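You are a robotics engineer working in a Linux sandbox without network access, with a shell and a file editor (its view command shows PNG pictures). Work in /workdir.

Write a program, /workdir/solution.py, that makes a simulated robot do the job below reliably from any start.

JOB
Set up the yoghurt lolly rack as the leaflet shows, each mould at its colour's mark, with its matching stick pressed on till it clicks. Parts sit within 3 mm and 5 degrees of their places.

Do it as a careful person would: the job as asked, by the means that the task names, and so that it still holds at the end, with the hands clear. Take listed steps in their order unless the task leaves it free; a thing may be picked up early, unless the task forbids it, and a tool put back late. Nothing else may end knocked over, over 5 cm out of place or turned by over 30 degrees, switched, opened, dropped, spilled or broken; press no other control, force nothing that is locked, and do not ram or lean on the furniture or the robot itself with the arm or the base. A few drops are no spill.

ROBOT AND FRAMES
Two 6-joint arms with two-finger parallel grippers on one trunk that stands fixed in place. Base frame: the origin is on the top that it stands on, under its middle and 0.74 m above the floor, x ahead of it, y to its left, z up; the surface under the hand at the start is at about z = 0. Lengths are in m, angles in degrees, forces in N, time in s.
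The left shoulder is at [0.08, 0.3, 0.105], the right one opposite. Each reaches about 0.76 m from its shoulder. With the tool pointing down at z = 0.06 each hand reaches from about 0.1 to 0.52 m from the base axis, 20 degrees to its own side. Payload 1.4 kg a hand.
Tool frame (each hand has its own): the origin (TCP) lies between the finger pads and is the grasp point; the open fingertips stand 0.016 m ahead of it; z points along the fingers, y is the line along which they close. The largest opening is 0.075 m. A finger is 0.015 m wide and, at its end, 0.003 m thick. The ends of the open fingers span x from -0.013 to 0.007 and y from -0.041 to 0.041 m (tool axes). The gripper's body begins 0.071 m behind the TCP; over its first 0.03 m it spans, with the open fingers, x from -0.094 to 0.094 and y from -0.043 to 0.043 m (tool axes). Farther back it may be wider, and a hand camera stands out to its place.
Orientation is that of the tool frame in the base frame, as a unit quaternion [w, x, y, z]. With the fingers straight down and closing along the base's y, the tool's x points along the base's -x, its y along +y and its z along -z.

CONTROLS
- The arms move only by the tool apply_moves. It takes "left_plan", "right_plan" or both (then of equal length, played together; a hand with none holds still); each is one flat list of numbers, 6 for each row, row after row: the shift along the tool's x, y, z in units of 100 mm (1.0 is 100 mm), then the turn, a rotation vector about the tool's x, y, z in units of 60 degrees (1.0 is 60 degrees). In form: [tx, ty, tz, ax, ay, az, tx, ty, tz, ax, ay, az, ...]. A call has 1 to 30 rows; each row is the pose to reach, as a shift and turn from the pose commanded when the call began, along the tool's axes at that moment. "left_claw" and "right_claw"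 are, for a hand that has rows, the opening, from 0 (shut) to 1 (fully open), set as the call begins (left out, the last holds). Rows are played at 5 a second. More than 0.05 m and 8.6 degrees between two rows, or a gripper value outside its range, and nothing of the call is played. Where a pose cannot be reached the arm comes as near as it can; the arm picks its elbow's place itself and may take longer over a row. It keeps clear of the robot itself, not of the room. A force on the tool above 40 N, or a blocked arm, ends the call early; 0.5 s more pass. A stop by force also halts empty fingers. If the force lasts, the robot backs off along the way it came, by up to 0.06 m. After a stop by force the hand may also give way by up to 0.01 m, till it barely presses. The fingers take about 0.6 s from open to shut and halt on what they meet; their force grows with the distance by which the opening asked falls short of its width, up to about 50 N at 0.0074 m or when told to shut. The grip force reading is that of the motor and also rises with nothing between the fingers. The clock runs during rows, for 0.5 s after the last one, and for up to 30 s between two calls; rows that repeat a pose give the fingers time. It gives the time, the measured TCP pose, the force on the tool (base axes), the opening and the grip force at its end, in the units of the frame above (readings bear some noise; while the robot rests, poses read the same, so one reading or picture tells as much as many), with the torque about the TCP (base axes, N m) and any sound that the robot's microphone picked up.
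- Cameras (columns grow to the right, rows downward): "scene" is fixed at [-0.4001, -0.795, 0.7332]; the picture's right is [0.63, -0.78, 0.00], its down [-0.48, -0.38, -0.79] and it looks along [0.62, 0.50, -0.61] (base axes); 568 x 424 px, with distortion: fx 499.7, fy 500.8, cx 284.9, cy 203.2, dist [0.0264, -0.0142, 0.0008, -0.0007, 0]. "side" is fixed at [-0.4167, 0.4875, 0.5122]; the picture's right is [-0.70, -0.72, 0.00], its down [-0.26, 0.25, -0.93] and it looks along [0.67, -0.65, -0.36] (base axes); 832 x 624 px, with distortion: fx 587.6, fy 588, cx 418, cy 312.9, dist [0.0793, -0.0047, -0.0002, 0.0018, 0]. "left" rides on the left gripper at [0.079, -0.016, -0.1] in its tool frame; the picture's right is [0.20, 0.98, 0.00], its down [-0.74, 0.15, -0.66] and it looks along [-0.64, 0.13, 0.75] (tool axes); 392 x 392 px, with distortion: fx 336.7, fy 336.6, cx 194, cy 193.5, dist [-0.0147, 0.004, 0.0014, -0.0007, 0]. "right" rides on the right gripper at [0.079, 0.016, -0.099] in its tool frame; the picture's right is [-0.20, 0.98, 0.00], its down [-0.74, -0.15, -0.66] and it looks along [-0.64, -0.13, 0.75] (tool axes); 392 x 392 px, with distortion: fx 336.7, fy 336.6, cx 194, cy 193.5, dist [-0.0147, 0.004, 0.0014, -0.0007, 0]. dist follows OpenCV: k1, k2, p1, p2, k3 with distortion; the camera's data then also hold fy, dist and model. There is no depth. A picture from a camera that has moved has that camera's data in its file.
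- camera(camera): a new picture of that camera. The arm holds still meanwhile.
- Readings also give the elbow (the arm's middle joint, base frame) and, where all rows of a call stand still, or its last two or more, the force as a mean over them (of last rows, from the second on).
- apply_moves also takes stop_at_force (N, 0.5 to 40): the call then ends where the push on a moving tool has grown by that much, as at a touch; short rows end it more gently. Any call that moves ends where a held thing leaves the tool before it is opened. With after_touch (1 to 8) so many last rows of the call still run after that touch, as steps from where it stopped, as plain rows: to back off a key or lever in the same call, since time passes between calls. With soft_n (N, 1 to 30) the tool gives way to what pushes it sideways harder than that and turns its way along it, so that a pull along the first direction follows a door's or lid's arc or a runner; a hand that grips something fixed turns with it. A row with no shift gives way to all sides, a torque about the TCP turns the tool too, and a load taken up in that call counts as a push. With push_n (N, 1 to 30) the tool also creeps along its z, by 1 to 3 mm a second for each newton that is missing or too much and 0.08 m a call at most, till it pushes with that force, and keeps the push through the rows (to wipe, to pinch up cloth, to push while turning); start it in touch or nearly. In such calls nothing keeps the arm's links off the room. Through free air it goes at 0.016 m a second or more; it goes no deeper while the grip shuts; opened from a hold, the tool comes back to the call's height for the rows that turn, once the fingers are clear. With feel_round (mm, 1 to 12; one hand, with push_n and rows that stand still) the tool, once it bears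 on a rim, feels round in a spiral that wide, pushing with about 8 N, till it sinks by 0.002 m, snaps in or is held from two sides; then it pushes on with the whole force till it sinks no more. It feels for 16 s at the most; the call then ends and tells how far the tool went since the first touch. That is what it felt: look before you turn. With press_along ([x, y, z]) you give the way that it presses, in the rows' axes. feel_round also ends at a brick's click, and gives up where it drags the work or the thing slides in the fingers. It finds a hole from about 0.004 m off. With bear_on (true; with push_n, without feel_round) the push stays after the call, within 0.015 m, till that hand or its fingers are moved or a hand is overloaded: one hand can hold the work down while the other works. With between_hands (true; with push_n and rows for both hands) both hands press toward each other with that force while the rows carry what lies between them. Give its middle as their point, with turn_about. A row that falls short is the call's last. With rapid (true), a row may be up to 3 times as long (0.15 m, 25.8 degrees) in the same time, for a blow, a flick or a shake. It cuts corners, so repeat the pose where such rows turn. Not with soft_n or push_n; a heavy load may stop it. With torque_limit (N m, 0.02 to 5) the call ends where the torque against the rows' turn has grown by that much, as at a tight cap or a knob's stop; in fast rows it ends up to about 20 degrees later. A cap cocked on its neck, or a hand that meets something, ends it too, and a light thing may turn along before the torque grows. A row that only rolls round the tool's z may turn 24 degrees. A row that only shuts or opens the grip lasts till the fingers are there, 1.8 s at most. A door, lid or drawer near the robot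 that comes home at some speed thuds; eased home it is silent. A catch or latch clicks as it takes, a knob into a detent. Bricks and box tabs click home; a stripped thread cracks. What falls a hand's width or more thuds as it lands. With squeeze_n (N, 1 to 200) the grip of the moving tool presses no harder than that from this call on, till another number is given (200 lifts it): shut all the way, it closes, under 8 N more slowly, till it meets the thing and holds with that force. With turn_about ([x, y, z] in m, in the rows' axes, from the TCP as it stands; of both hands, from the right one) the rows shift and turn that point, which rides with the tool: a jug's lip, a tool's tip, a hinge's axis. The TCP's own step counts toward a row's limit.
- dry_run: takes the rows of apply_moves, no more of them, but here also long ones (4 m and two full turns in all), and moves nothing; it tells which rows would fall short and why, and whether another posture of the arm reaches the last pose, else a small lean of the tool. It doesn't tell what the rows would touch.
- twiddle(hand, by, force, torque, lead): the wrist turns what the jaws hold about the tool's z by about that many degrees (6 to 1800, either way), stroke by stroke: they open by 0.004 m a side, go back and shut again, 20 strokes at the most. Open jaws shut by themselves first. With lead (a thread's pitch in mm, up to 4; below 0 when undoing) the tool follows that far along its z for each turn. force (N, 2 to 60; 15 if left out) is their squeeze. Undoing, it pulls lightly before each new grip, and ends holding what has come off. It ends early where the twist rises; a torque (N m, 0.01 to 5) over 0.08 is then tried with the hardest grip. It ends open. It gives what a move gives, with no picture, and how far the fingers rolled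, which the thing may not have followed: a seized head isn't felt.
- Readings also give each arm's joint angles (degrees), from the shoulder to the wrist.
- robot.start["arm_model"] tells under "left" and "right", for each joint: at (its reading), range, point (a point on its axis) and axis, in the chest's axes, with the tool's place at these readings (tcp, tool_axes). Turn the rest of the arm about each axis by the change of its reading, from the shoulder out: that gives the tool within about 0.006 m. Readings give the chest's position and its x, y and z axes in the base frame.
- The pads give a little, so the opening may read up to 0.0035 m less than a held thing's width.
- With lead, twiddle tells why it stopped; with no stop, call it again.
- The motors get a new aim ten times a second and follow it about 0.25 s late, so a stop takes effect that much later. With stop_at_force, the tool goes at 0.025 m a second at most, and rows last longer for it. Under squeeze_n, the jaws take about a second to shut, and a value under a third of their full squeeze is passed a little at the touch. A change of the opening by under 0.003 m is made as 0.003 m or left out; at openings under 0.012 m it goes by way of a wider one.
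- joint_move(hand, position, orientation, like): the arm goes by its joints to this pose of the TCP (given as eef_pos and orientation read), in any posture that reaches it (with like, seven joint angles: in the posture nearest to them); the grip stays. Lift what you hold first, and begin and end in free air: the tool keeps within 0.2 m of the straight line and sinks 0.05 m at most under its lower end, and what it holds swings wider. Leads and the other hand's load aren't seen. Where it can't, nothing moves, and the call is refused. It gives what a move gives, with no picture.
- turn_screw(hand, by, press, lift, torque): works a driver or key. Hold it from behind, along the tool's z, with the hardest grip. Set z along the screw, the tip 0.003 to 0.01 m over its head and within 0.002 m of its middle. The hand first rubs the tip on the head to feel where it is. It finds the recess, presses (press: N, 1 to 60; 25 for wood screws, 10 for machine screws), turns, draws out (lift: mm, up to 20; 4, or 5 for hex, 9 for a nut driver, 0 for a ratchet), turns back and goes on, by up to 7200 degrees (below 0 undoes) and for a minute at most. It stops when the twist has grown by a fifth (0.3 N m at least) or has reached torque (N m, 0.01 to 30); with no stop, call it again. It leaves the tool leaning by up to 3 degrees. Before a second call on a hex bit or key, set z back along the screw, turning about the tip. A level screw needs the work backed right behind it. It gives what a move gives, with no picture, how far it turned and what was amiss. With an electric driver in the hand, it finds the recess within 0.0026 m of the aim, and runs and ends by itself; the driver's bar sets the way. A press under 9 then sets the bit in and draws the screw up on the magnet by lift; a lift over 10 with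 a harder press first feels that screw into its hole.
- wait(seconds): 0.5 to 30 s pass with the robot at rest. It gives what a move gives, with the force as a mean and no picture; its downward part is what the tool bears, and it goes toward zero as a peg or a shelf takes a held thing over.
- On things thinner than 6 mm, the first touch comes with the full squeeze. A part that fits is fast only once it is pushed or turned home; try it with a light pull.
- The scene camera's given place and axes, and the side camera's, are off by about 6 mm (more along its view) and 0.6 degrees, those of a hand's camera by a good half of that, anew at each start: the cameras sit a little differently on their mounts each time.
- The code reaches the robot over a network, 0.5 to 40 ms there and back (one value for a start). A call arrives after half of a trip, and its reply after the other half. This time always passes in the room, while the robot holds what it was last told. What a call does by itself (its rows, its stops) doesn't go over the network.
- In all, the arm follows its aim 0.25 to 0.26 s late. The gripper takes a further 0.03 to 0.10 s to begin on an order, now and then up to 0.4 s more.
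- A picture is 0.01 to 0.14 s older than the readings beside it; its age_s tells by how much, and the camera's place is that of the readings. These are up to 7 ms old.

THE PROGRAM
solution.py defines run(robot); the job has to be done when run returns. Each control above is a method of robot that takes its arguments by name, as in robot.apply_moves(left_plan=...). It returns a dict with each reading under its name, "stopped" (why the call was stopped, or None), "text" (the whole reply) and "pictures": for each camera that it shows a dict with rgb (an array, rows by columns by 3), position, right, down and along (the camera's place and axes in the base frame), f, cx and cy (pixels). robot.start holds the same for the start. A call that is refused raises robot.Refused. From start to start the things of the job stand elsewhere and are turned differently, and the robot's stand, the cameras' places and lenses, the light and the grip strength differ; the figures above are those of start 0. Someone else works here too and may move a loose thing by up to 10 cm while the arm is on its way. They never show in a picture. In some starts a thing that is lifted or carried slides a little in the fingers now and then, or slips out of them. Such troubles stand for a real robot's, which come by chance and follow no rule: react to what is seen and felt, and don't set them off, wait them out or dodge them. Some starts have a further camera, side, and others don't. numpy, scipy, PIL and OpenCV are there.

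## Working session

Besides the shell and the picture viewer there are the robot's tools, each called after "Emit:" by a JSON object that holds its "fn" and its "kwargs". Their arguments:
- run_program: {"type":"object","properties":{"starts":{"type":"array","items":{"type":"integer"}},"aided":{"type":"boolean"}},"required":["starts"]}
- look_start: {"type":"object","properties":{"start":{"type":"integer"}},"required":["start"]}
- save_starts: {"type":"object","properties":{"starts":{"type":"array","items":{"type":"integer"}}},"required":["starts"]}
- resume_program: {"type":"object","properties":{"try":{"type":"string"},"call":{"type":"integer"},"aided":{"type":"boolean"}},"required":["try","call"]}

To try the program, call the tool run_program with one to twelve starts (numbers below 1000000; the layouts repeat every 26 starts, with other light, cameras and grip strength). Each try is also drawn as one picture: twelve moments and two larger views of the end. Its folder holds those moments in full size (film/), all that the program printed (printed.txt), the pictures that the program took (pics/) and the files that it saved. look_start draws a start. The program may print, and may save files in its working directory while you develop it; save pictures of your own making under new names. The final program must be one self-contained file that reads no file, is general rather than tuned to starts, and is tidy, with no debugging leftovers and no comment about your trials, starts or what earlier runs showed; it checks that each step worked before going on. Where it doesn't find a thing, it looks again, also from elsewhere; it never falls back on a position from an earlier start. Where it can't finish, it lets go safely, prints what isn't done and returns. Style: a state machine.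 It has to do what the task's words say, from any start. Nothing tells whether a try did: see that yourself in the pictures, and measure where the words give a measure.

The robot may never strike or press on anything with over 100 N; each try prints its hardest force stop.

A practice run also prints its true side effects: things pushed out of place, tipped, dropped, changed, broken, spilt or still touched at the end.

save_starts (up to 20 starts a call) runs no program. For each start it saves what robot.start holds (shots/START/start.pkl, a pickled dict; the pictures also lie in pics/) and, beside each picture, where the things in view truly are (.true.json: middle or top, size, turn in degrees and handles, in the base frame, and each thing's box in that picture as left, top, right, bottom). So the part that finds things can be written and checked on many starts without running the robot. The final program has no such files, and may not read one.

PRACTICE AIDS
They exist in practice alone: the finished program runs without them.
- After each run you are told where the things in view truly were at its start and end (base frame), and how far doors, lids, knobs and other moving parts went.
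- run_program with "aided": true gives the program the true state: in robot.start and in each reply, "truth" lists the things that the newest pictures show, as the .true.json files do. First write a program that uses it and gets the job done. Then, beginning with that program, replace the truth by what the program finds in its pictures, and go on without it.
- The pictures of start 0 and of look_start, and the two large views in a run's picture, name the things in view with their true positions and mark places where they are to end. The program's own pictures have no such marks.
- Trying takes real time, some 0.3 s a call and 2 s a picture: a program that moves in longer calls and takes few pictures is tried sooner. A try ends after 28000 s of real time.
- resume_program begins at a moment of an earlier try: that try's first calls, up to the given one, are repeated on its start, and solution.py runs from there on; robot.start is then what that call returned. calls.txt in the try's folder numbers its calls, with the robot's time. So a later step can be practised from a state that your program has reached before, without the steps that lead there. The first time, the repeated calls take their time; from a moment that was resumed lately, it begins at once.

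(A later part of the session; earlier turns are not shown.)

```bash
cd /workdir && cat src/50_paths.py src/55_grasps.py src/60_motion.py
```

```text
# --------------------------------------------------------------------------
# Room to move in, paths through it, and postures to look from.
# --------------------------------------------------------------------------

HOME = np.array([0, -30, 98, 78, 0, 0]) * DEG  # drawn in, high up
PARKED = np.array([(swing, *shape, 0, 0) for swing in range(-125, 126, 25)
                   for shape in ((-30, 98, 78), (-55, 110, 70), (-15, 45, 70))]) * DEG
JOINT_REACH = np.array([0.4, 0.5, 0.4, 0.25, 0.18, 0.1])  # how far each joint swings the hand
TABLE = box((6000, 6000, 100), (0, 0, -50))
ROOMY = 30 * MM  # clearances are not measured beyond this
MARGIN = 15 * MM  # what a path keeps from all things, except near its ends
TALLEST_PART = 0.105  # what stands on the table stays below this
FENCE = 0.245  # an arm stays this near to its foot until the leaflet and the wall are known


class Space:
    """The clearance of an arm with this opening, and with a load (balls in the tool's axes)."""

    def __init__(self, world, arm, gap, load=None, but=(), more=(), alone=False):
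        self.arm, self.fenced = arm, world.leaflet.place is None
        shunned = STAND[1:] + ([] if self.fenced else world.leaflet.boxes()[2:])
        shunned += [] if alone else world.other(arm).boxes()
        boxes = world.boxes(but, arm) + [TABLE, *more]
        boxes += [(pose, half, radius + 0.015) for pose, half, radius in shunned]
        self.boxes = Boxes(boxes + [(arm.foot @ pose, half, radius) for pose, half, radius in FOOT])
        self.bodies = arm.bodies(gap) + ([] if load is None else [(6, load)])
        self.floor = -1.0

    def clearance(self, q):
        frames, room = self.arm.frames(q), np.full(len(q), ROOMY)
        upper_arm = inverse(frames[1])
        for link, balls in self.bodies:
            middle = balls[:, :3].mean(0)
            extent = (np.linalg.norm(balls[:, :3] - middle, axis=1) + balls[:, 3]).max()
            points, radii = apply(frames[link], balls[:, :3]), balls[:, 3]
            near = self.boxes.distances(points.mean(1)) < extent + ROOMY
            near[-len(FOOT):] &= link > 1
            chosen, postures = np.nonzero(near)
            np.minimum.at(room, postures, (self.boxes.distances(points[postures], chosen) - radii).min(1))
            if link == 6:
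                x, y, z = np.moveaxis(apply(upper_arm, points), -1, 0)
                beside = np.sqrt(x ** 2 + y ** 2 + (z - np.clip(z, 0, UPPER_ARM)) ** 2) - 0.055
                room = np.minimum(room, (np.minimum(beside, points[..., 2] - self.floor) - radii).min(1))
            if self.fenced:
                out = np.linalg.norm(points[..., :2] - self.arm.foot[:2, 3], axis=-1) + radii
                room = np.minimum(room, FENCE + 0.015 - out.max(1))
        return room

    def lowest(self, q):
        """The height of the lowest point of the hand and its load."""
        pose = self.arm.pose(q)
        return np.min([(apply(pose, balls[:, :3])[..., 2] - balls[:, 3]).min(-1)
                       for link, balls in self.bodies if link == 6], 0)

    def free(self, a, b, margin):
        """Whether the straight way between two postures keeps a margin, which is a function of them."""
        line = postures_along([a, b], 0.012)
        return all((self.clearance(part) > margin(part)).all() for part in (line[2::5], line) if len(part))

    def routes(self, start, goal):
        """Likely ways from start to goal, the shortest first."""
        ups = [[end + share * np.r_[0, HOME[1:4] - end[1:4], 0, 0] for share in (0.15, 0.4, 1)]
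               + [np.r_[end[0], HOME[1:]]] for end in (start, goal)]
        middle = (start + goal + np.r_[start[0] + goal[0], 2 * HOME[1:]]) / 4
        detours = np.clip(np.random.default_rng(0).normal(middle, 0.45, (80, 6)), LOWER_LIMITS, UPPER_LIMITS)
        detours = detours[self.clearance(detours) > MARGIN][:20]
        vias = [[]] + [[via] for via in [*ups[0], *ups[1], *detours]] + [[a, b] for a in ups[0] for b in ups[1]]
        vias += [[a, via, b] for a in ups[0][:2] for via in detours for b in ups[1][:2]]
        return sorted(([start, *via, goal] for via in vias), key=lambda route: sum(map(travel, route, route[1:])))

    def path(self, start, goal):
        """Postures from start to goal, above the parts if that can be done; None if there are none."""
        ends = np.array([start, goal])
        room, routes = self.clearance(ends) - 1.5 * MM, self.routes(start, goal)
        floor = min(TALLEST_PART, self.lowest(ends).min() - MARGIN - 3 * MM)
        found = None
        for self.floor, widening in ((floor, 0.15), (-1.0, 0.15), (-1.0, 0.02)):
            known = {}

            def margin(q):
                return np.minimum(MARGIN, (room + widening * travel(q[:, None], ends)).min(1))

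            def passable(a, b):
                key = a.tobytes() + b.tobytes()
                if key not in known:
                    known[key] = self.free(a, b, margin)
                return known[key]

            found = found or next((route for route in routes if all(map(passable, route, route[1:]))), None)
        return found

    def hover(self, pose, height):
        """A roomy posture about this far above or behind a pose, from which it is a short way in."""
        outward = np.arctan2(*(pose[:2, 3] - self.arm.foot[:2, 3])[::-1])
        at = flat(*pose[:2, 3], outward, pose[2, 3])
        poses = np.array([shift(z=height * share * up) @ at @ turn(Y, -lean * DEG) @ inverse(at)
                          @ pose @ shift(z=-height * share * (1 - up))
                          for share in (1, 0.6, 0.3) for lean in (0, 8, 18) for up in (1, 0.5, 0)])
        goal, _ = self.arm.angles(pose)
        q, possible = self.arm.angles(poses)
        room = np.where(possible, self.clearance(q), -1)
        margin = min(self.clearance(goal[None])[0] - 1.5 * MM, 5 * MM)
        for index in np.argsort(-np.minimum(room, 18 * MM) + np.arange(len(q)) * 1e-4):
            if room[index] > margin and self.free(q[index], goal, lambda _: margin):
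                return q[index]
        return goal

    def aside(self, pose):
        """The roomiest posture a hand's width to the side of a pose."""
        poses = np.array([shift(z=up) @ pose @ shift(y=side) for up in (0, 0.04) for side in (0.08, -0.08)] + [pose])
        q, possible = self.arm.angles(poses)
        return q[np.where(possible, np.minimum(self.clearance(q), MARGIN), -1).argmax()]


def travel(a, b):
    """About how far the hand goes between two postures."""
    return np.linalg.norm((a - b) * JOINT_REACH, axis=-1)


def postures_along(route, step):
    return np.vstack([np.linspace(a, b, int(travel(a, b) / step) + 2) for a, b in zip(route, route[1:])])


class Outlooks:
    """Many postures of an arm from which its camera looks at the table."""

    def __init__(self, world, arm):
        random = np.random.default_rng(1)
        q = random.uniform(LOWER_LIMITS, UPPER_LIMITS, (150000, 6))
        q[:, 1] = random.uniform(-55, 55, len(q)) * DEG
        q[:, 3] = random.uniform(115, 200, len(q)) * DEG - q[:, 1] - q[:, 2]
        q = q[np.abs(q[:, 3]) < UPPER_LIMITS[3]]
        cameras = arm.ideal_pose(q) @ arm.given_mount
        q = q[(cameras[:, 2, 2] < -0.5) & (cameras[:, 2, 3] > 0.17)]
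        self.fenced = q[Space(world, arm, OPEN, alone=True).clearance(q) > 15 * MM]
        self.free = np.vstack([self.fenced[:1000], q[:5000]])

    @staticmethod
    def quality(view, cameras, points):
        """How well each camera pose would show each point, from 0 to 1, if nothing is in between."""
        seen = apply(inverse(cameras), points)
        pixels, distance = view.project(seen), np.linalg.norm(seen, axis=-1)
        clear = cv2.distanceTransform(np.pad(~view.covered, 1).astype(np.uint8), cv2.DIST_L2, 3)[1:-1, 1:-1]
        around = clear[view.index(pixels)] * distance / view.focal[0] * (seen[..., 2] > 0.08)
        steep = (cameras[:, None, 2, 3] - points[:, 2]) / distance
        return ramp(around, 0.015, 0.05) * ramp(distance, 1.0, 0.25) * ramp(steep, 0.25, 0.75)


# --------------------------------------------------------------------------
# Grasps, and plans that bring a part to its goal, with stopovers if need be.
# --------------------------------------------------------------------------

APPROACH = 30 * MM  # the straight way in to a grasp, and out of it
OPEN_BY, RELEASE_BY = 14 * MM, 7 * MM
STOPOVER_COST = 3.0
BEST_LEAN = 10  # degrees; a positive lean brings the camera over the part
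HAND_EXTREMES = np.array([(0, 0, 15, 1), (79, 0, -99, 24), (-85, 0, -78, 11)]) * MM
INSERTION = {"plate": 24 * MM, "mould": 59 * MM, "stick": 61 * MM}
ACROSS, ALONG, UPRIGHT = shift(), turn(Z, np.pi / 2), turn(X, np.pi / 2)  # how the jaws close

# The tool's pose in a part's axes, the width between the pads, a cost, and
# whether the grasp is fit to put the part into the rack.
GRASP = np.dtype([("pose", float, (4, 4)), ("width", float), ("cost", float), ("exact", bool)])


def grasps(point, jaws, width, depths, leans, cost=0.0, exact=True):
    """Grasps at a point, which lies so deep behind the fingertips, at any of these leans."""
    return np.array([
        (shift(*np.multiply(point, MM)) @ jaws @ turn(Z, flip) @ turn(Y, np.pi + lean * DEG)
         @ shift(z=(depth - 16) * MM), width * MM,
         cost + (depths[0] - depth) / 20 + exact * ((lean - BEST_LEAN) / 50) ** 2, exact)
        for depth in depths for flip in (0, np.pi) for lean in leans], GRASP)


WIDE_LEANS, ALL_LEANS = range(-120, 121, 6), range(-180, 180, 8)
GRASPS = {
    "plate": np.concatenate([grasps((x, 0, 4), ACROSS, 58, [11], range(-40, 41, 8), abs(x) / 25)
                             for x in (0, -20, 20, -40, 40)]),
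    "mould": np.concatenate([
        grasps((0, 0, 70), ACROSS, 26, [13], WIDE_LEANS), grasps((0, 0, 76), ACROSS, 27, [9], WIDE_LEANS, 0.3),
        grasps((0, 0, 70), ALONG, 47, [13], WIDE_LEANS), grasps((0, 0, 76), ALONG, 48, [9], WIDE_LEANS, 0.3),
        grasps((0, 0, 50), ALONG, 44, [9], ALL_LEANS, 1, False),
        grasps((0, 0, 50), ACROSS, 24, [13], ALL_LEANS, 1, False)]),
    "stick": np.concatenate([
        grasps((0, 0, 24), ACROSS, 8, [13], WIDE_LEANS), grasps((0, 0, 29), ACROSS, 8, [7], WIDE_LEANS, 0.4),
        grasps((0, 0, 24), ALONG, 21, [13], WIDE_LEANS), grasps((0, 0, 28), ALONG, 21, [10, 6], WIDE_LEANS, 0.3),
        grasps((0, 0, 1.8), ALONG, 55.6, [10, 5], ALL_LEANS, 1, False),
        grasps((0, 0, -22), ALONG, 12, [7], ALL_LEANS, 1.5, False),
        *[grasps((x, 0, -1.4), UPRIGHT, 10, [3], ALL_LEANS, 2, False) for x in (-18, 18)]]),
}


def load_of(thing, grip):
    balls = BALLS[thing.kind]
    return np.c_[apply(grip, balls[:, :3]), balls[:, 3]]


def lift_of(thing, pose):
    """How far a part has to rise straight up before it is free."""
    if thing.kind == "plate":
        return 24 * MM if pose[2, 3] > 30 * MM else 12 * MM
    if pose[2, 2] > 0.9 and pose[2, 3] > 4 * MM:
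        return INSERTION[thing.kind]
    return 12 * MM


class Planner:
    """Plans for one part. Costs are arrays with a row for each arm and a column for each grasp."""

    def __init__(self, world, thing, tries=1):
        self.world, self.thing, self.grasps = world, thing, GRASPS[thing.kind]
        if thing.holder:
            self.grasps = np.append(self.grasps, thing.grasp)
            self.grasps["pose"][-1] = inverse(thing.grip)
        self.none = np.full((len(world.arms), len(self.grasps)), np.inf)
        # After failures, other grasps get their chance.
        self.whims = np.random.default_rng(tries).random(self.none.shape) * max(tries - 2, 0)

    def costs(self, pose, rise, opening, before):
        """Adds what each grasp costs for the part at this pose; infinite where it cannot be done."""
        costs = self.none.copy()
        for arm, row, earlier in zip(self.world.arms, costs, before):
            chosen = np.flatnonzero(np.isfinite(earlier))
            tools = pose @ self.grasps["pose"][chosen]
            tools = np.stack([tools, tools @ shift(z=-APPROACH / 2), tools @ shift(z=-APPROACH),
                              shift(z=rise / 2) @ tools, shift(z=rise) @ tools], 1)
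            q, possible = arm.angles(tools, 1)
            possible = possible.all(1) & (np.abs(q - q[:, :1]).max((1, 2)) < 1)
            widths = self.grasps["width"][chosen]
            for width in np.unique(widths[possible]):
                these = possible & (widths == width)
                entering = Space(self.world, arm, min(width + opening, OPEN), but=[self.thing],
                                 more=self.thing.boxes(pose), alone=True)
                rising = Space(self.world, arm, width, but=[self.thing], alone=True)
                room = np.minimum(entering.clearance(q[these, :3].reshape(-1, 6)).reshape(-1, 3).min(1),
                                  rising.clearance(q[these, 3:].reshape(-1, 6)).reshape(-1, 2).min(1))
                slack = np.minimum(q[these] - LOWER_LIMITS, UPPER_LIMITS - q[these]).min((1, 2))
                slack = np.minimum(slack, q[these, :, 2].min(1) - STRAIGHT_ELBOW)
                row[chosen[these]] = np.where(room > 1 * MM, 2 * ramp(room, 3.5 * MM, 1 * MM)
                                              + 1.5 * ramp(slack, 8 * DEG, 0), np.inf)
        return costs + before

    def picks(self, pose, before):
        return self.costs(pose, lift_of(self.thing, pose), OPEN_BY, before)

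    def placings(self, goal):
        before = np.where(self.grasps["exact"], self.grasps["cost"], self.none)
        return self.costs(goal, INSERTION[self.thing.kind], RELEASE_BY, before)

    def starts(self):
        """The grasps in which the part can leave where it is."""
        if not self.thing.holder:
            return self.picks(self.thing.pose, self.whims)
        costs = self.none.copy()
        costs[self.world.arms.index(self.thing.holder), -1] = 0
        return costs

    def free_spots(self):
        """Poses in which the part could rest on the table, and how cramped it is there."""
        world, (rest, span, _) = self.world, RESTS[self.thing.kind][self.thing.kind == "stick"]
        spots = grid(world.leaflet.pose, (-0.8, 0.8), (-0.5, 0.1), 0.035)
        spots = spots[(spots[:, 0] > 0.08) & world.within_reach(spots, 0.52)]
        room = Boxes(world.boxes([self.thing])).distances(np.c_[spots, np.full(len(spots), 0.01)]).min(0)
        least = 0.055 if self.thing.kind == "mould" else 0.07
        spots, room = spots[room > least], room[room > least]
        angles = np.arange(0, span, 20) * DEG
        poses = flat(spots[:, :1], spots[:, 1:], angles) @ rest
        return poses.reshape(-1, 4, 4), np.repeat(ramp(room, least + 0.05, least), len(angles))

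    def bounds(self, poses, costs):
        """A quick lower bound on the cost of using any of the grasps at each of the poses."""
        best = np.full(len(poses), np.inf)
        heights = apply(poses[0] @ self.grasps["pose"], HAND_EXTREMES[:, :3])[..., 2] - HAND_EXTREMES[:, 3]
        for arm, row in zip(self.world.arms, np.where(heights.min(1) > 2 * MM, costs, np.inf)):
            chosen = np.argsort(row)[:min(np.isfinite(row).sum(), 40)]
            _, possible = arm.angles(shift(z=0.02) @ poses[:, None] @ self.grasps["pose"][chosen], 0)
            best = np.minimum(best, np.where(possible, row[chosen], np.inf).min(1, initial=np.inf))
        return best

    def plan(self, goals, holders=()):
        """The next move of the cheapest plan: its cost, the arm, the grasp and where the part goes.

        `holders` are poses in which the part can be stood up, to be grasped anew.
        """
        starts = self.starts()
        moves = [(self.placings(goal), goal) for goal in goals]
        finals = np.min([costs for costs, _ in moves], 0)
        for pose in holders if (starts + finals).min() > STOPOVER_COST else ():
            moves.append((self.placings(pose) + self.picks(pose, finals).min() + STOPOVER_COST, pose))
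        finals = np.min([costs for costs, _ in moves], 0)
        options = [(starts + costs, pose) for costs, pose in moves]
        if self.thing.kind != "plate" and (starts + finals).min() > 2 * STOPOVER_COST and np.isfinite(starts).any():
            starts = starts + np.where(self.grasps["exact"], 0, self.grasps["cost"])
            poses, crowding = self.free_spots()
            detours = crowding + np.linalg.norm(poses[:, :3, 3] - goals[0][:3, 3], axis=1) + STOPOVER_COST
            limit = finals.min() + 4 * STOPOVER_COST
            bounds = self.bounds(poses, starts) + detours + np.minimum(self.bounds(poses, finals), limit)
            for index in np.argsort(bounds + 2 * np.random.default_rng(0).random(len(poses)))[:40]:
                onward = min(self.picks(poses[index], finals).min(), limit)
                options.append((self.picks(poses[index], starts) + detours[index] + onward, poses[index]))
        costs, pose = min(options, key=lambda option: option[0].min())
        arm, grasp = np.unravel_index(costs.argmin(), costs.shape)
        return costs.min(), self.world.arms[arm], self.grasps[grasp], pose


# --------------------------------------------------------------------------
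# Moving the arms and taking pictures.
# --------------------------------------------------------------------------

ROW_SHIFT, ROW_TURN, MOST_ROWS = 0.04, 7 * DEG, 30
ARMS_APART = 0.08


class Trouble(Exception):
    """A step did not go as planned."""


class Driver:
    def __init__(self, robot, world):
        self.robot, self.world = robot, world
        self.outlooks = {arm: Outlooks(world, arm) for arm in world.arms}
        self.latest = {}  # each arm's newest view
        self.clicked = False  # a push fit has been heard to snap

    def play(self, arm, poses, **options):
        """Plays rows that lead through these poses, given as the motors would read them."""
        rows = [to_twist(inverse(arm.reading) @ pose) for pose in poses]
        plan = [float(number) for row in rows for number in np.r_[row[3:] * 10, row[:3] / (60 * DEG)]]
        reply = self.robot.apply_moves(**{arm.side + "_plan": plan}, **options)
        arm.read(reply)
        self.clicked |= any(sound in str(reply.get("heard")) for sound in ("snap", "click"))
        return reply

    def grip(self, arm, gap, squeeze=200):
        return self.play(arm, [arm.reading] * 2, squeeze_n=squeeze,
                         **{arm.side + "_claw": float(min(gap / OPEN, 1))})

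    def follow(self, arm, route, pace=1.0):
        """Moves through these postures, easing in and out of each."""
        poses = []
        for a, b in zip(route, route[1:]):
            fine = arm.ideal_pose(np.linspace(a, b, 25))
            lengths = np.r_[0, np.cumsum([max(np.divide(difference(*pair), (ROW_SHIFT, ROW_TURN))) + 1e-9
                                          for pair in zip(fine, fine[1:])])]
            steps = np.r_[0.5, np.ones(int(lengths[-1] / pace)), 0.5]
            shares = np.interp(np.cumsum(steps) / steps.sum(), lengths / lengths[-1], np.linspace(0, 1, 25))
            poses += list(arm.ideal_pose(a + shares[:, None] * (b - a)))
        poses.append(poses[-1])
        for first in range(0, len(poses), MOST_ROWS):
            if first:
                arm.reading = poses[first - 1]
            reply = self.play(arm, poses[first:first + MOST_ROWS])
            if reply["stopped"] or "leant on" in reply["text"]:
                raise Trouble(f"the {arm.side} arm was stopped: {reply['stopped'] or 'it met something'}")

    def space(self, arm, **options):
        load = load_of(arm.held, arm.held.grip) if arm.held else None
        return Space(self.world, arm, arm.gap, load, **options)

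    def go(self, arm, q):
        """Goes to a posture by a clear path, for which the other arm may have to make way."""
        if travel(arm.q, q) < 2 * MM:
            return
        route = self.space(arm, alone=True).path(arm.q, q)
        if route and not self.make_way(self.world.other(arm), postures_along(route, 0.05)):
            space = self.space(arm)
            route = space.path(arm.q, q) if space.clearance(q[None])[0] > 0 else None
        if not route:
            raise Trouble(f"no way for the {arm.side} arm")
        self.follow(arm, route, 0.7 if arm.held else 1.0)

    def make_way(self, arm, route):
        """Takes an arm out of the other's route; returns whether it is then well clear."""
        other, space = self.world.other(arm), self.space(arm)
        postures = np.vstack([arm.q, PARKED[space.clearance(PARKED) > MARGIN]])
        apart = arm.distances(postures, other, route)
        for index in np.argsort(0.02 * travel(postures, arm.q) - np.minimum(apart, ARMS_APART))[:5]:
            if index == 0:
                break
            way = space.path(arm.q, postures[index])
            if way:
                self.follow(arm, way)
                return apart[index] > ARMS_APART / 2
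        return apart[0] > ARMS_APART / 2

    def park(self, arm):
        """Draws an arm in and turns it a little away from the other."""
        postures = PARKED[self.space(arm).clearance(PARKED) > MARGIN]
        aim = np.r_[np.sign(arm.foot[1, 3]) * 25 * DEG, HOME[1:]]
        self.go(arm, postures[travel(postures, aim).argmin()] if len(postures) else HOME)

    def rise(self, arm):
        """Gains some room above the parts."""
        self.follow(arm, [arm.q, self.space(arm).hover(arm.pose(), 0.09)], 0.7)

    def slide(self, arm, pose, step=8 * MM, **options):
        """Moves the tool straight to a pose near by."""
        here = arm.pose()
        distance, angle = difference(here, pose)
        count = min(int(max(distance / step, angle / (3 * DEG))) + 1, MOST_ROWS - 1)
        q, _ = arm.angles(np.array([between(here, pose, share) for share in np.arange(count + 1) / count]), 3)
        poses = list(arm.ideal_pose(q[1:] + arm.q - q[0]))
        return self.play(arm, poses + poses[-1:], **options)

    def settle(self, arm, pose, tolerance=0.7 * MM):
        """Slides to a pose in free air, and corrects for the joints' friction."""
        for _ in range(4):
            distance, angle = difference(arm.pose(), pose)
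            if distance < tolerance and angle < tolerance / 0.12:
                break
            if self.slide(arm, pose)["stopped"]:
                raise Trouble(f"the {arm.side} hand met something")

    def look(self, arm):
        """Takes a picture, and fits all known things that it should show."""
        world = self.world
        view = world.add_view(self.robot.camera(camera=arm.side)["pictures"][arm.side], arm)
        arm.q, arm.reading = view.q, arm.ideal_pose(view.q)
        self.latest[arm] = view
        world.update(view)
        return view

    def shown(self, view, camera, points, blockers):
        """How well a camera in this pose shows each of the points."""
        quality = Outlooks.quality(view, camera[None], points)[0]
        return quality * ~blockers.hide(camera[:3, 3], points)

    def look_at(self, arms, points, needs, but=()):
        """Takes the picture that shows the needed points best; returns it and how well it does."""
        blockers, options = Boxes(self.world.boxes(but)), []
        wanted = np.argsort(-needs * (1 + np.random.default_rng(0).random(len(needs))))[:160]
        for arm in arms:
            q = self.outlooks[arm].free if self.world.leaflet.place else self.outlooks[arm].fenced
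            cameras = arm.pose(q) @ arm.mount
            effort = 1 + 0.7 * travel(q, arm.q)
            gains = Outlooks.quality(self.latest[arm], cameras, points[wanted]) @ needs[wanted] / effort
            order, space = np.argsort(-gains)[:1500], self.space(arm, alone=True)
            order = order[(space.clearance(q[order]) > 15 * MM) & (space.lowest(q[order]) > TALLEST_PART + 0.02)]
            options += [(self.shown(self.latest[arm], cameras[index], points, blockers) @ needs / effort[index],
                         arm, q[index]) for index in order[:20]]
        for _, arm, q in sorted(options, key=lambda option: -option[0])[:6]:
            if self.space(arm, alone=True).path(arm.q, q):
                self.go(arm, q)
                view = self.look(arm)
                return view, self.shown(view, view.pose, points, blockers)
        raise Trouble("no posture to look from")
```

```bash
cd /workdir && cat src/70_job.py; cat b.sh build.py tr.sh dev/hooks.py dev/snap.py
```

```text
# --------------------------------------------------------------------------
# The job.
# --------------------------------------------------------------------------

SQUEEZE = {"plate": 30, "mould": 20, "stick": 200}  # N
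TOUCH, PUSHES = 10.0, (14, 22, 30)  # N
LAST_STRETCH = {"plate": 24 * MM, "mould": 12 * MM, "stick": 12 * MM}  # above the seat
SEATED = 3.5 * MM  # a part that stays higher than this stands on an edge
FREE_HEIGHT = {"plate": 0.075, "mould": 0.066, "stick": 0.153}  # above this, a part is out of the rack
LANDMARKS = {"plate": [(-0.17, 0.008), (0, 0.008), (0.17, 0.008)], "mould": [(0, MOULD_HEIGHT)],
             "base": [(-0.13, 0.014), (0, 0.014), (0.13, 0.014)], "stick": [(0, 0.02)]}  # x, z
MOST_TRIES, MOST_TROUBLES = 8, 30

# Where to feel for a seat, in turn. A mould is tilted about the slot that it has passed.
SLOT = shift(z=40 * MM)
AROUND = [(0, 0), (0, 1), (0, -1), (1, 0), (-1, 0)]
NUDGES = {
    "plate": [shift(2 * MM * x) @ turn(Z, 0.6 * DEG * y) for x, y in AROUND],
    "mould": [SLOT @ turn(X, 2.2 * DEG * y) @ turn(Y, 3 * DEG * x) @ inverse(SLOT) for x, y in AROUND],
    "stick": [shift(2.5 * MM * x, 2.5 * MM * y) for x, y in AROUND],
}


class Job:
    """A state machine: each state does one step, checks it, and returns the next state."""

    def __init__(self, robot):
        self.robot, self.world = robot, World(robot.start)
        self.driver = Driver(robot, self.world)
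        self.steps = ([self.world.plate], self.world.moulds, self.world.sticks)  # the leaflet's order
        self.parts = [thing for step in self.steps for thing in step]
        self.tries = dict.fromkeys(self.parts, 0)
        self.thing = self.arm = self.grasp = None  # the part in work, and how it is taken
        self.origin = None  # where it was taken from
        self.support = self.seat = None  # on what it goes next (None: the room), and where on that
        self.nudges, self.setbacks = [], 0

    def run(self):
        state, troubles = self.survey, 0
        while state:
            try:
                state = state()
            except (Trouble, self.robot.Refused) as trouble:
                print(f"{state.__name__}: {trouble}")
                troubles += 1
                if troubles > MOST_TROUBLES:
                    self.tries = dict.fromkeys(self.parts, MOST_TRIES)
                state = self.recover if troubles < MOST_TROUBLES + 6 else self.report

    # What belongs where.

    def support_of(self, thing):
        world = self.world
        if thing.kind == "stick":
            return world.moulds[COLOURS.index(thing.colour)]
        return world.plate if thing.kind == "mould" else world.base

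    def goals(self, thing):
        support = self.support_of(thing).pose
        if thing.kind == "plate":
            goal = support @ shift(z=PLATE_ON_POSTS)
            return [goal if goal[:3, X] @ self.world.leaflet.pose[:3, X] > 0 else goal @ HALF_TURN]
        goal = support @ (shift(z=MOULD_HEIGHT) if thing.kind == "stick"
                          else shift(SLOTS[thing.colour], 0, POCKET_FLOOR - PLATE_ON_POSTS))
        return [goal, goal @ HALF_TURN]

    def in_place(self, thing, distance=3 * MM):
        if thing.missing or thing.holder:
            return False
        limits = distance, (1 if thing.kind == "plate" else 5) * DEG
        return any(np.all(np.less(difference(goal, thing.pose), limits)) for goal in self.goals(thing))

    def holders(self, stick):
        """Poses in which a stick could stand in another one's open mould."""
        return [goal for other in self.world.sticks if other is not stick and self.support_of(other).fitted
                for goal in self.goals(other) if self.vacant(goal)]

    def vacant(self, seat):
        return all(np.linalg.norm(stick.pose[:3, 3] - seat[:3, 3]) > 0.02
                   for stick in self.world.sticks if stick.place)

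    def plan(self, thing):
        holders = self.holders(thing) if thing.kind == "stick" else ()
        return Planner(self.world, thing, self.tries[thing]).plan(self.goals(thing), holders)

    def urgency(self, thing):
        """Lying sticks go first, while there are open moulds to stand them up in."""
        if thing.kind != "stick" or thing.missing or thing.pose[2, 2] > 0.9:
            return self.tries[thing], 0
        planner = Planner(self.world, thing)
        aslant = (planner.grasps["pose"][:, 2, 2] > -0.7) & (planner.grasps["width"] > 15 * MM)
        return self.tries[thing], -min(planner.placings(goal)[:, aslant].min() for goal in self.goals(thing))

    # Looking.

    def look(self):
        """Takes a picture with the working hand, and follows up whatever has moved."""
        if self.arm.held and self.arm.gap < max(self.grasp["width"] - 8 * MM, 1.5 * MM):
            raise Trouble(f"the {self.thing.name} has slipped out of the hand")
        view = self.driver.look(self.arm)
        if self.arm.held and self.thing.lost:
            raise Trouble(f"the {self.thing.name} does not show in the hand")
        finder = Finder(self.world, [view])
        for colour in COLOURS:
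            finder.small(colour)
        return view

    def examine(self, things, arms):
        """Looks at these things from where they show best; returns those that did not show."""
        points = np.array([apply(thing.pose, (x, 0, z)) for thing in things for x, z in LANDMARKS[thing.kind]])
        view, _ = self.driver.look_at(arms, points, np.ones(len(points)), but=things)
        return [thing for thing in things if not thing.shown_in(view)]

    def search(self, things, least, most):
        """Looks round, first near the places where these things last were, until all are found."""
        world, views = self.world, []
        spots = grid(shift(), (-0.15, 0.85), (-0.95, 0.95), 0.05)
        points = np.c_[spots, np.full(len(spots), 0.03)][world.within_reach(spots, 0.75)]
        needs = np.ones(len(points))
        for thing in things:
            if thing.place:
                needs += 200 * np.exp(-np.sum((points - thing.pose[:3, 3]) ** 2, 1) / 0.09 ** 2)
        for count in range(most):
            arms = [world.arms[count % 2]] if count < least else [arm for arm in world.arms if not arm.held]
            view, shown = self.driver.look_at(arms, points, needs * world.on_table(points))
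            needs *= 1 - 0.85 * shown
            views.append(view)
            if count >= least / 2:
                Finder(world, views).everything()
            if count + 1 >= least and not any(thing.missing for thing in things):
                return True
        return False

    def find(self, thing):
        if thing.missing and not self.search([thing], 0, 12):
            raise Trouble(f"the {thing.name} is not to be found")

    def target(self, view):
        """Where the part goes next, as this view shows it."""
        return self.support.seen_in(view) @ self.seat if self.support else self.seat

    def tool_for(self, pose, above=0.0):
        return shift(z=above) @ pose @ inverse(self.thing.grip)

    def height(self):
        """Takes a picture, and tells how far the held part's higher end is above its seat."""
        offset = inverse(self.target(self.look())) @ self.thing.pose
        print(self.thing.name, "down", (to_twist(offset) / spread(1, 1)).round(1))  # DEV
        return max(apply(offset, (x, 0, 0))[Z] for x, _ in LANDMARKS[self.thing.kind])

    # States.

    def survey(self):
        world = self.world
        for arm in world.arms:
            self.driver.look(arm)
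        for arm in world.arms:
            self.driver.follow(arm, [arm.q, HOME])
        self.search(world.things, 10, 36)
        return self.choose

    def choose(self):
        """Picks the next part."""
        world = self.world
        if not all(thing.place for thing in (world.plate, world.base, world.leaflet)):
            return self.finish
        for step in self.steps:
            waiting = [thing for thing in step if not thing.fitted and self.tries[thing] < MOST_TRIES
                       and (thing is world.plate or self.support_of(thing).fitted)]
            if waiting:
                self.thing = self.thing if self.thing in waiting else min(waiting, key=self.urgency)
                self.tries[self.thing] += 1
                return self.locate
        return self.inspect

    def locate(self):
        """Makes sure that the part's place is known, and picks an arm and a grasp."""
        thing = self.thing
        self.find(thing)
        if thing.kind != "stick" and self.in_place(thing):
            thing.fitted = True
            return self.choose
        cost, arm, self.grasp, _ = self.plan(thing)
        if not np.isfinite(cost):
            raise Trouble(f"no way to move the {thing.name}")
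        if self.arm not in (None, arm):
            self.driver.park(self.arm)
        self.arm = arm
        return self.reach

    def reach(self):
        """Brings the open hand before the part, and makes sure that the part is still there."""
        thing, arm, driver = self.thing, self.arm, self.driver
        pose, before = thing.pose, self.grasp["pose"] @ shift(z=-APPROACH)

        def still_there():
            self.look()
            return not thing.lost and np.all(np.less(difference(pose, thing.pose), (12 * MM, 10 * DEG)))

        driver.grip(arm, self.grasp["width"] + OPEN_BY)
        driver.go(arm, driver.space(arm, alone=True).hover(pose @ before, 0.07))
        if still_there():
            driver.go(arm, arm.angles(thing.pose @ before, 3)[0])
            if still_there():
                return self.take
            driver.rise(arm)
        return self.choose

    def take(self):
        thing, arm, driver = self.thing, self.arm, self.driver
        self.origin, self.setbacks = thing.seen_in(driver.latest[arm]), 0
        loosely_on = thing.kind == "stick" and self.in_place(thing, 5 * MM)
        tool = self.origin @ self.grasp["pose"]
        driver.settle(arm, tool @ shift(z=-APPROACH / 2), 1.2 * MM)
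        driver.slide(arm, tool, stop_at_force=TOUCH)
        if difference(arm.pose(), tool)[0] > 6 * MM:
            raise Trouble(f"the hand met something on its way to the {thing.name}")
        driver.grip(arm, 0, SQUEEZE[thing.kind])
        if not -5 * MM < arm.gap - self.grasp["width"] < 4 * MM:
            thing.lost = True
            raise Trouble(f"the jaws missed the {thing.name}")
        miss = to_twist(inverse(arm.pose()) @ tool)
        print(thing.name, "taken", (miss / spread(1, 1)).round(1), "gap", round(arm.gap / MM, 1), self.grasp["width"], self.grasp["pose"][:3, 2].round(2), thing.shown_in(driver.latest[arm]))  # DEV
        self.world.take(thing, arm, self.grasp, from_twist(miss * [0, 1, 0, 1, 0, 1]) @ inverse(self.grasp["pose"]))
        driver.clicked = False
        if loosely_on:
            self.aim_at(min(self.goals(thing), key=lambda goal: difference(goal, self.origin)[1]))
            return self.press
        if driver.slide(arm, shift(z=lift_of(thing, self.origin)) @ arm.pose())["stopped"]:
            raise Trouble(f"the {thing.name} did not come up")
        driver.rise(arm)
        return self.carry

    def aim_at(self, target):
        thing = self.thing
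        moulds = [mould for mould in self.world.moulds if mould.fitted]
        supports = moulds if thing.kind == "stick" else [self.support_of(thing)]
        self.support = min(supports, key=lambda support: np.linalg.norm(support.pose[:2, 3] - target[:2, 3]))
        if lift_of(thing, target) < INSERTION[thing.kind] or target is self.origin:
            self.support = None
        self.seat = inverse(self.support.pose) @ target if self.support else target
        self.nudges = list(NUDGES[thing.kind])

    def carry(self):
        """Brings the part over the place where it is to go next; after setbacks, back to its origin."""
        thing, arm, driver, base = self.thing, self.arm, self.driver, self.world.base
        grip = thing.grip  # DEV
        view = self.look()
        print("first look", (to_twist(thing.grip @ inverse(grip)) / spread(1, 1)).round(1), thing.fit and (thing.fit.count, round(thing.fit.share, 2)))  # DEV
        self.find(self.support_of(thing))
        cost, _, _, target = self.plan(thing)
        self.aim_at(target if np.isfinite(cost) and self.setbacks < 3 else self.origin)
        lift = lift_of(thing, self.target(view))
        if self.support is base:  # the plate hides the base from straight above
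            driver.go(arm, driver.space(arm, alone=True).aside(self.tool_for(self.target(view), lift + 0.03)))
            if not base.shown_in(self.look()) and self.examine([base], self.world.arms):
                base.lost = True
                raise Trouble("the base is not at its place")
        driver.go(arm, driver.space(arm, alone=True).hover(self.tool_for(self.target(view), lift), 0.05))
        view = self.look()
        if self.support and self.support.lost:
            raise Trouble(f"the {self.support.name} is not at its place")
        driver.go(arm, arm.angles(self.tool_for(self.target(view), lift), 3)[0])
        return self.align

    def align(self):
        """Lines the part up, and lowers it to just above its seat."""
        target = self.target(self.look())
        lift, last = lift_of(self.thing, target), LAST_STRETCH[self.thing.kind]
        self.driver.settle(self.arm, self.tool_for(target, lift))
        if lift > last:
            self.driver.slide(self.arm, self.tool_for(target, last), stop_at_force=TOUCH)
            if (self.thing.pose - target)[2, 3] > last + 15 * MM:
                raise Trouble(f"the {self.thing.name} did not go in")
        return self.lower

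    def lower(self):
        """Sets the part down; if it stands on an edge, tries a little to the side."""
        thing, arm, driver = self.thing, self.arm, self.driver
        final = self.support is self.support_of(thing)
        target = self.target(self.look()) @ self.nudges.pop(0)
        driver.settle(arm, self.tool_for(target, LAST_STRETCH[thing.kind]), 0.5 * MM)
        depth = 5 * MM if thing.kind == "stick" and not final and target[2, 2] > 0.9 else -1 * MM
        driver.slide(arm, self.tool_for(target, depth), 4 * MM, stop_at_force=TOUCH)
        if not final:
            return self.release
        if thing.kind == "stick":
            return self.press
        return self.release if self.height() < SEATED else self.ease

    def press(self):
        """Pushes the stick down, harder and harder, till it clicks."""
        arm, driver = self.arm, self.driver
        start = arm.pose()  # DEV
        for force in PUSHES:
            if not driver.clicked:
                driver.play(arm, [arm.reading] * 6, push_n=force, press_along=(-arm.pose()[Z, :3]).tolist())
                print("press", force, ((arm.pose() - start)[:3, 3] / MM).round(1), arm.force, driver.clicked)  # DEV
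        self.thing.fitted = driver.clicked or self.height() < SEATED / 2
        return self.release if self.thing.fitted else self.ease

    def ease(self):
        """Lifts a part off the edge that it stands on, for another try."""
        if not self.nudges:
            return self.release
        self.driver.slide(self.arm, shift(z=7 * MM) @ self.arm.pose())
        return self.lower

    def release(self):
        """Lets go, draws back, and looks where the part has come to rest."""
        thing, arm, driver, world = self.thing, self.arm, self.driver, self.world
        pose = self.support.pose @ self.seat if self.support else self.seat
        driver.grip(arm, self.grasp["width"] + RELEASE_BY)
        world.let_go(thing, pose)
        driver.slide(arm, arm.pose() @ shift(z=-APPROACH))
        self.look()
        driver.rise(arm)
        self.look()
        if not thing.fit and self.examine([thing], [arm]):
            thing.lost = True
        if thing.kind != "stick":
            thing.fitted = self.in_place(thing)
        print(thing.name, "rests", (to_twist(inverse(pose) @ thing.pose) / spread(1, 1)).round(1), thing.fitted, thing.lost)  # DEV
        return self.choose

    def recover(self):
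        """Gets the hand clear. A part that it still holds is carried anew or, at last, set down."""
        thing, arm, driver = self.thing, self.arm, self.driver
        if not arm:
            return self.choose
        self.setbacks += 1
        if arm.held and arm.gap > max(self.grasp["width"] - 8 * MM, 1.5 * MM):
            if self.setbacks < 5:
                driver.slide(arm, shift(z=np.clip(FREE_HEIGHT[thing.kind] - thing.pose[2, 3], 0, 0.07)) @ arm.pose())
                driver.rise(arm)
                return self.carry
            driver.slide(arm, shift(z=-thing.pose[2, 3]) @ arm.pose(), stop_at_force=TOUCH)
        driver.grip(arm, self.grasp["width"] + OPEN_BY)
        if arm.held:
            self.world.let_go(thing, thing.pose)
            thing.lost = True
        if driver.space(arm).lowest(arm.q[None])[0] < 0.14:
            driver.slide(arm, arm.pose() @ shift(z=-APPROACH / 2))
        driver.rise(arm)
        self.thing = None
        return self.choose

    def inspect(self):
        """Looks the rack over; what is not as it should be is done again."""
        unseen = fitted = [thing for thing in self.parts if thing.fitted]
        for _ in range(3):
            unseen = unseen and self.examine(unseen, self.world.arms)
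        wrong = [thing for thing in fitted if not self.in_place(thing)]
        print("inspect", [t.name for t in unseen], [t.name for t in wrong], [round(min(difference(g, t.pose)[0] for g in self.goals(t)) / MM, 1) for t in fitted])  # DEV
        for thing in wrong:
            thing.fitted = False
        return self.choose if wrong else self.finish

    def finish(self):
        for arm in self.world.arms:
            self.driver.park(arm)
        return self.report

    def report(self):
        undone = [thing.name for thing in self.parts if not thing.fitted]
        print("Not done: " + ", ".join(undone) if undone else "The rack is set up.")


def run(robot):
    Job(robot).run()
cd /workdir && python build.py dev/snap.py dev/hooks.py && python -c "
import ast;ast.parse(open('/workdir/solution.py').read())" && (python -m pyflakes solution.py 2>/dev/null | head)
import glob,sys
parts=sorted(glob.glob('/workdir/src/*.py'))+sys.argv[1:]
open('/workdir/solution.py','w').write(''.join(open(p).read() for p in parts))
# tr.sh RUN FROM TO : compact trace
awk -v a=${2:-0} -v b=${3:-99999} '$1+0>=a && $1+0<=b || $1+0==0 && a==0' /workdir/runs/$1/trace.txt | grep -v '^[0-9]* > \(locate\|take\|carry\|align\|lower\|press\|release\|recover\)' | sed -e 's/  */ /g; s/\[ /[/g; s/ \]/]/g; s/ mould/M/g; s/ stick/S/g; s/ None$//; s/-0\. /0 /g; s/\. / /g' | cut -c1-${W:-150}


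# ---- development only: everything goes to files, little to the reply ----
import pickle, time, traceback, os, builtins
_T = open('trace.txt', 'w'); _LOG = []; _JOB = []
def print(*a):
    builtins.print(len(_LOG) - 1, *a, file=_T, flush=True)
_now = lambda: len(_LOG) - 1
class Logged:
    def __init__(s, robot):
        s.robot, s.start, s.Refused = robot, robot.start, robot.Refused; _LOG.append(('start', {}, robot.start))
    def __getattr__(s, name):
        f = getattr(s.robot, name)
        def call(**k):
            r = f(**k); c = dict(r)
            c['pictures'] = {n: {**p, 'rgb': cv2.imencode('.png', np.ascontiguousarray(p['rgb']))[1]} for n, p in r.get('pictures', {}).items()}
            _LOG.append((name, k, c)); return r
        return call
def _wrap(name):
    f = getattr(Job, name)
    def g(s):
        print('>', name, s.thing and s.thing.name, s.arm and s.arm.side[0], _LOG[-1][2].get('time_s')); return f(s)
    g.__name__ = name; setattr(Job, name, g)
for _n in 'survey locate reach take carry align lower ease press release recover inspect finish shuffle'.split():
    if hasattr(Job, _n): _wrap(_n)
def run(robot):
    r = Logged(robot); t = time.time(); c = time.process_time(); job = None
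    try: job = Job(r); job.run()
    except Exception: print(traceback.format_exc()); builtins.print(traceback.format_exc()[-400:])
    finally:
        pickle.dump(_LOG, open('log.pkl', 'wb')); pickle.dump(_SNAP, open('snap.pkl', 'wb'))
        builtins.print('fitted', job and sum(t.fitted for t in job.world.things), 'calls', len(_LOG), 'wall %.0f cpu %.0f' % (time.time() - t, time.process_time() - c))


_SNAP = []; _FITS = []
_follow = World.follow
def _f(w, view, thing, fit):
    old = thing.pose; r = _follow(w, view, thing, fit)
    if r: print('followed', thing.name, (to_twist(inverse(old) @ thing.pose) / spread(1, 1)).round(1), round(fit.share, 2), round(thing.fit.share, 2))
    return r
World.follow = _f
_accept = Finder.accept
def _a(s, guesses):
    old = {t: t.place for t in s.world.things}; r = _accept(s, guesses)
    for t in s.world.things:
        if t.place is not old[t]: print('found', t.name, t.pose[:3, 3].round(3), 'up %.2f' % t.pose[2, 2], old[t] and 'moved %.0f' % (1000 * difference(t.pose, old[t].pose)[0]))
    return r
Finder.accept = _a
def _note(name):
    f = getattr(World, name)
    def g(w, view, thing):
        fit = f(w, view, thing)
        if fit.count >= 16: _FITS.append(dict(name=thing.name, count=fit.count, share=fit.share, showing=fit.showing, surprise=fit.surprise, good=thing.shown_in(view), pixels=fit.pixels.astype(np.float16), pose=fit.pose, view=id(view)))
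        return fit
    setattr(World, name, g)
_note('sight'); _note('sight_held')
_update = World.update
def _u(w, view):
    _FITS.clear(); _update(w, view)
    _SNAP.append(dict(call=_now(), side=view.arm.side, gap=view.gap, errors=[a.errors for a in w.arms], q=[a.q for a in w.arms], camera=view.pose, fits=list(_FITS),
        things={t.name: dict(pose=t.pose, held=bool(t.holder), lost=t.lost, fitted=t.fitted, grip=t.grip) for t in w.things if t.place or t.holder}))
World.update = _u
```

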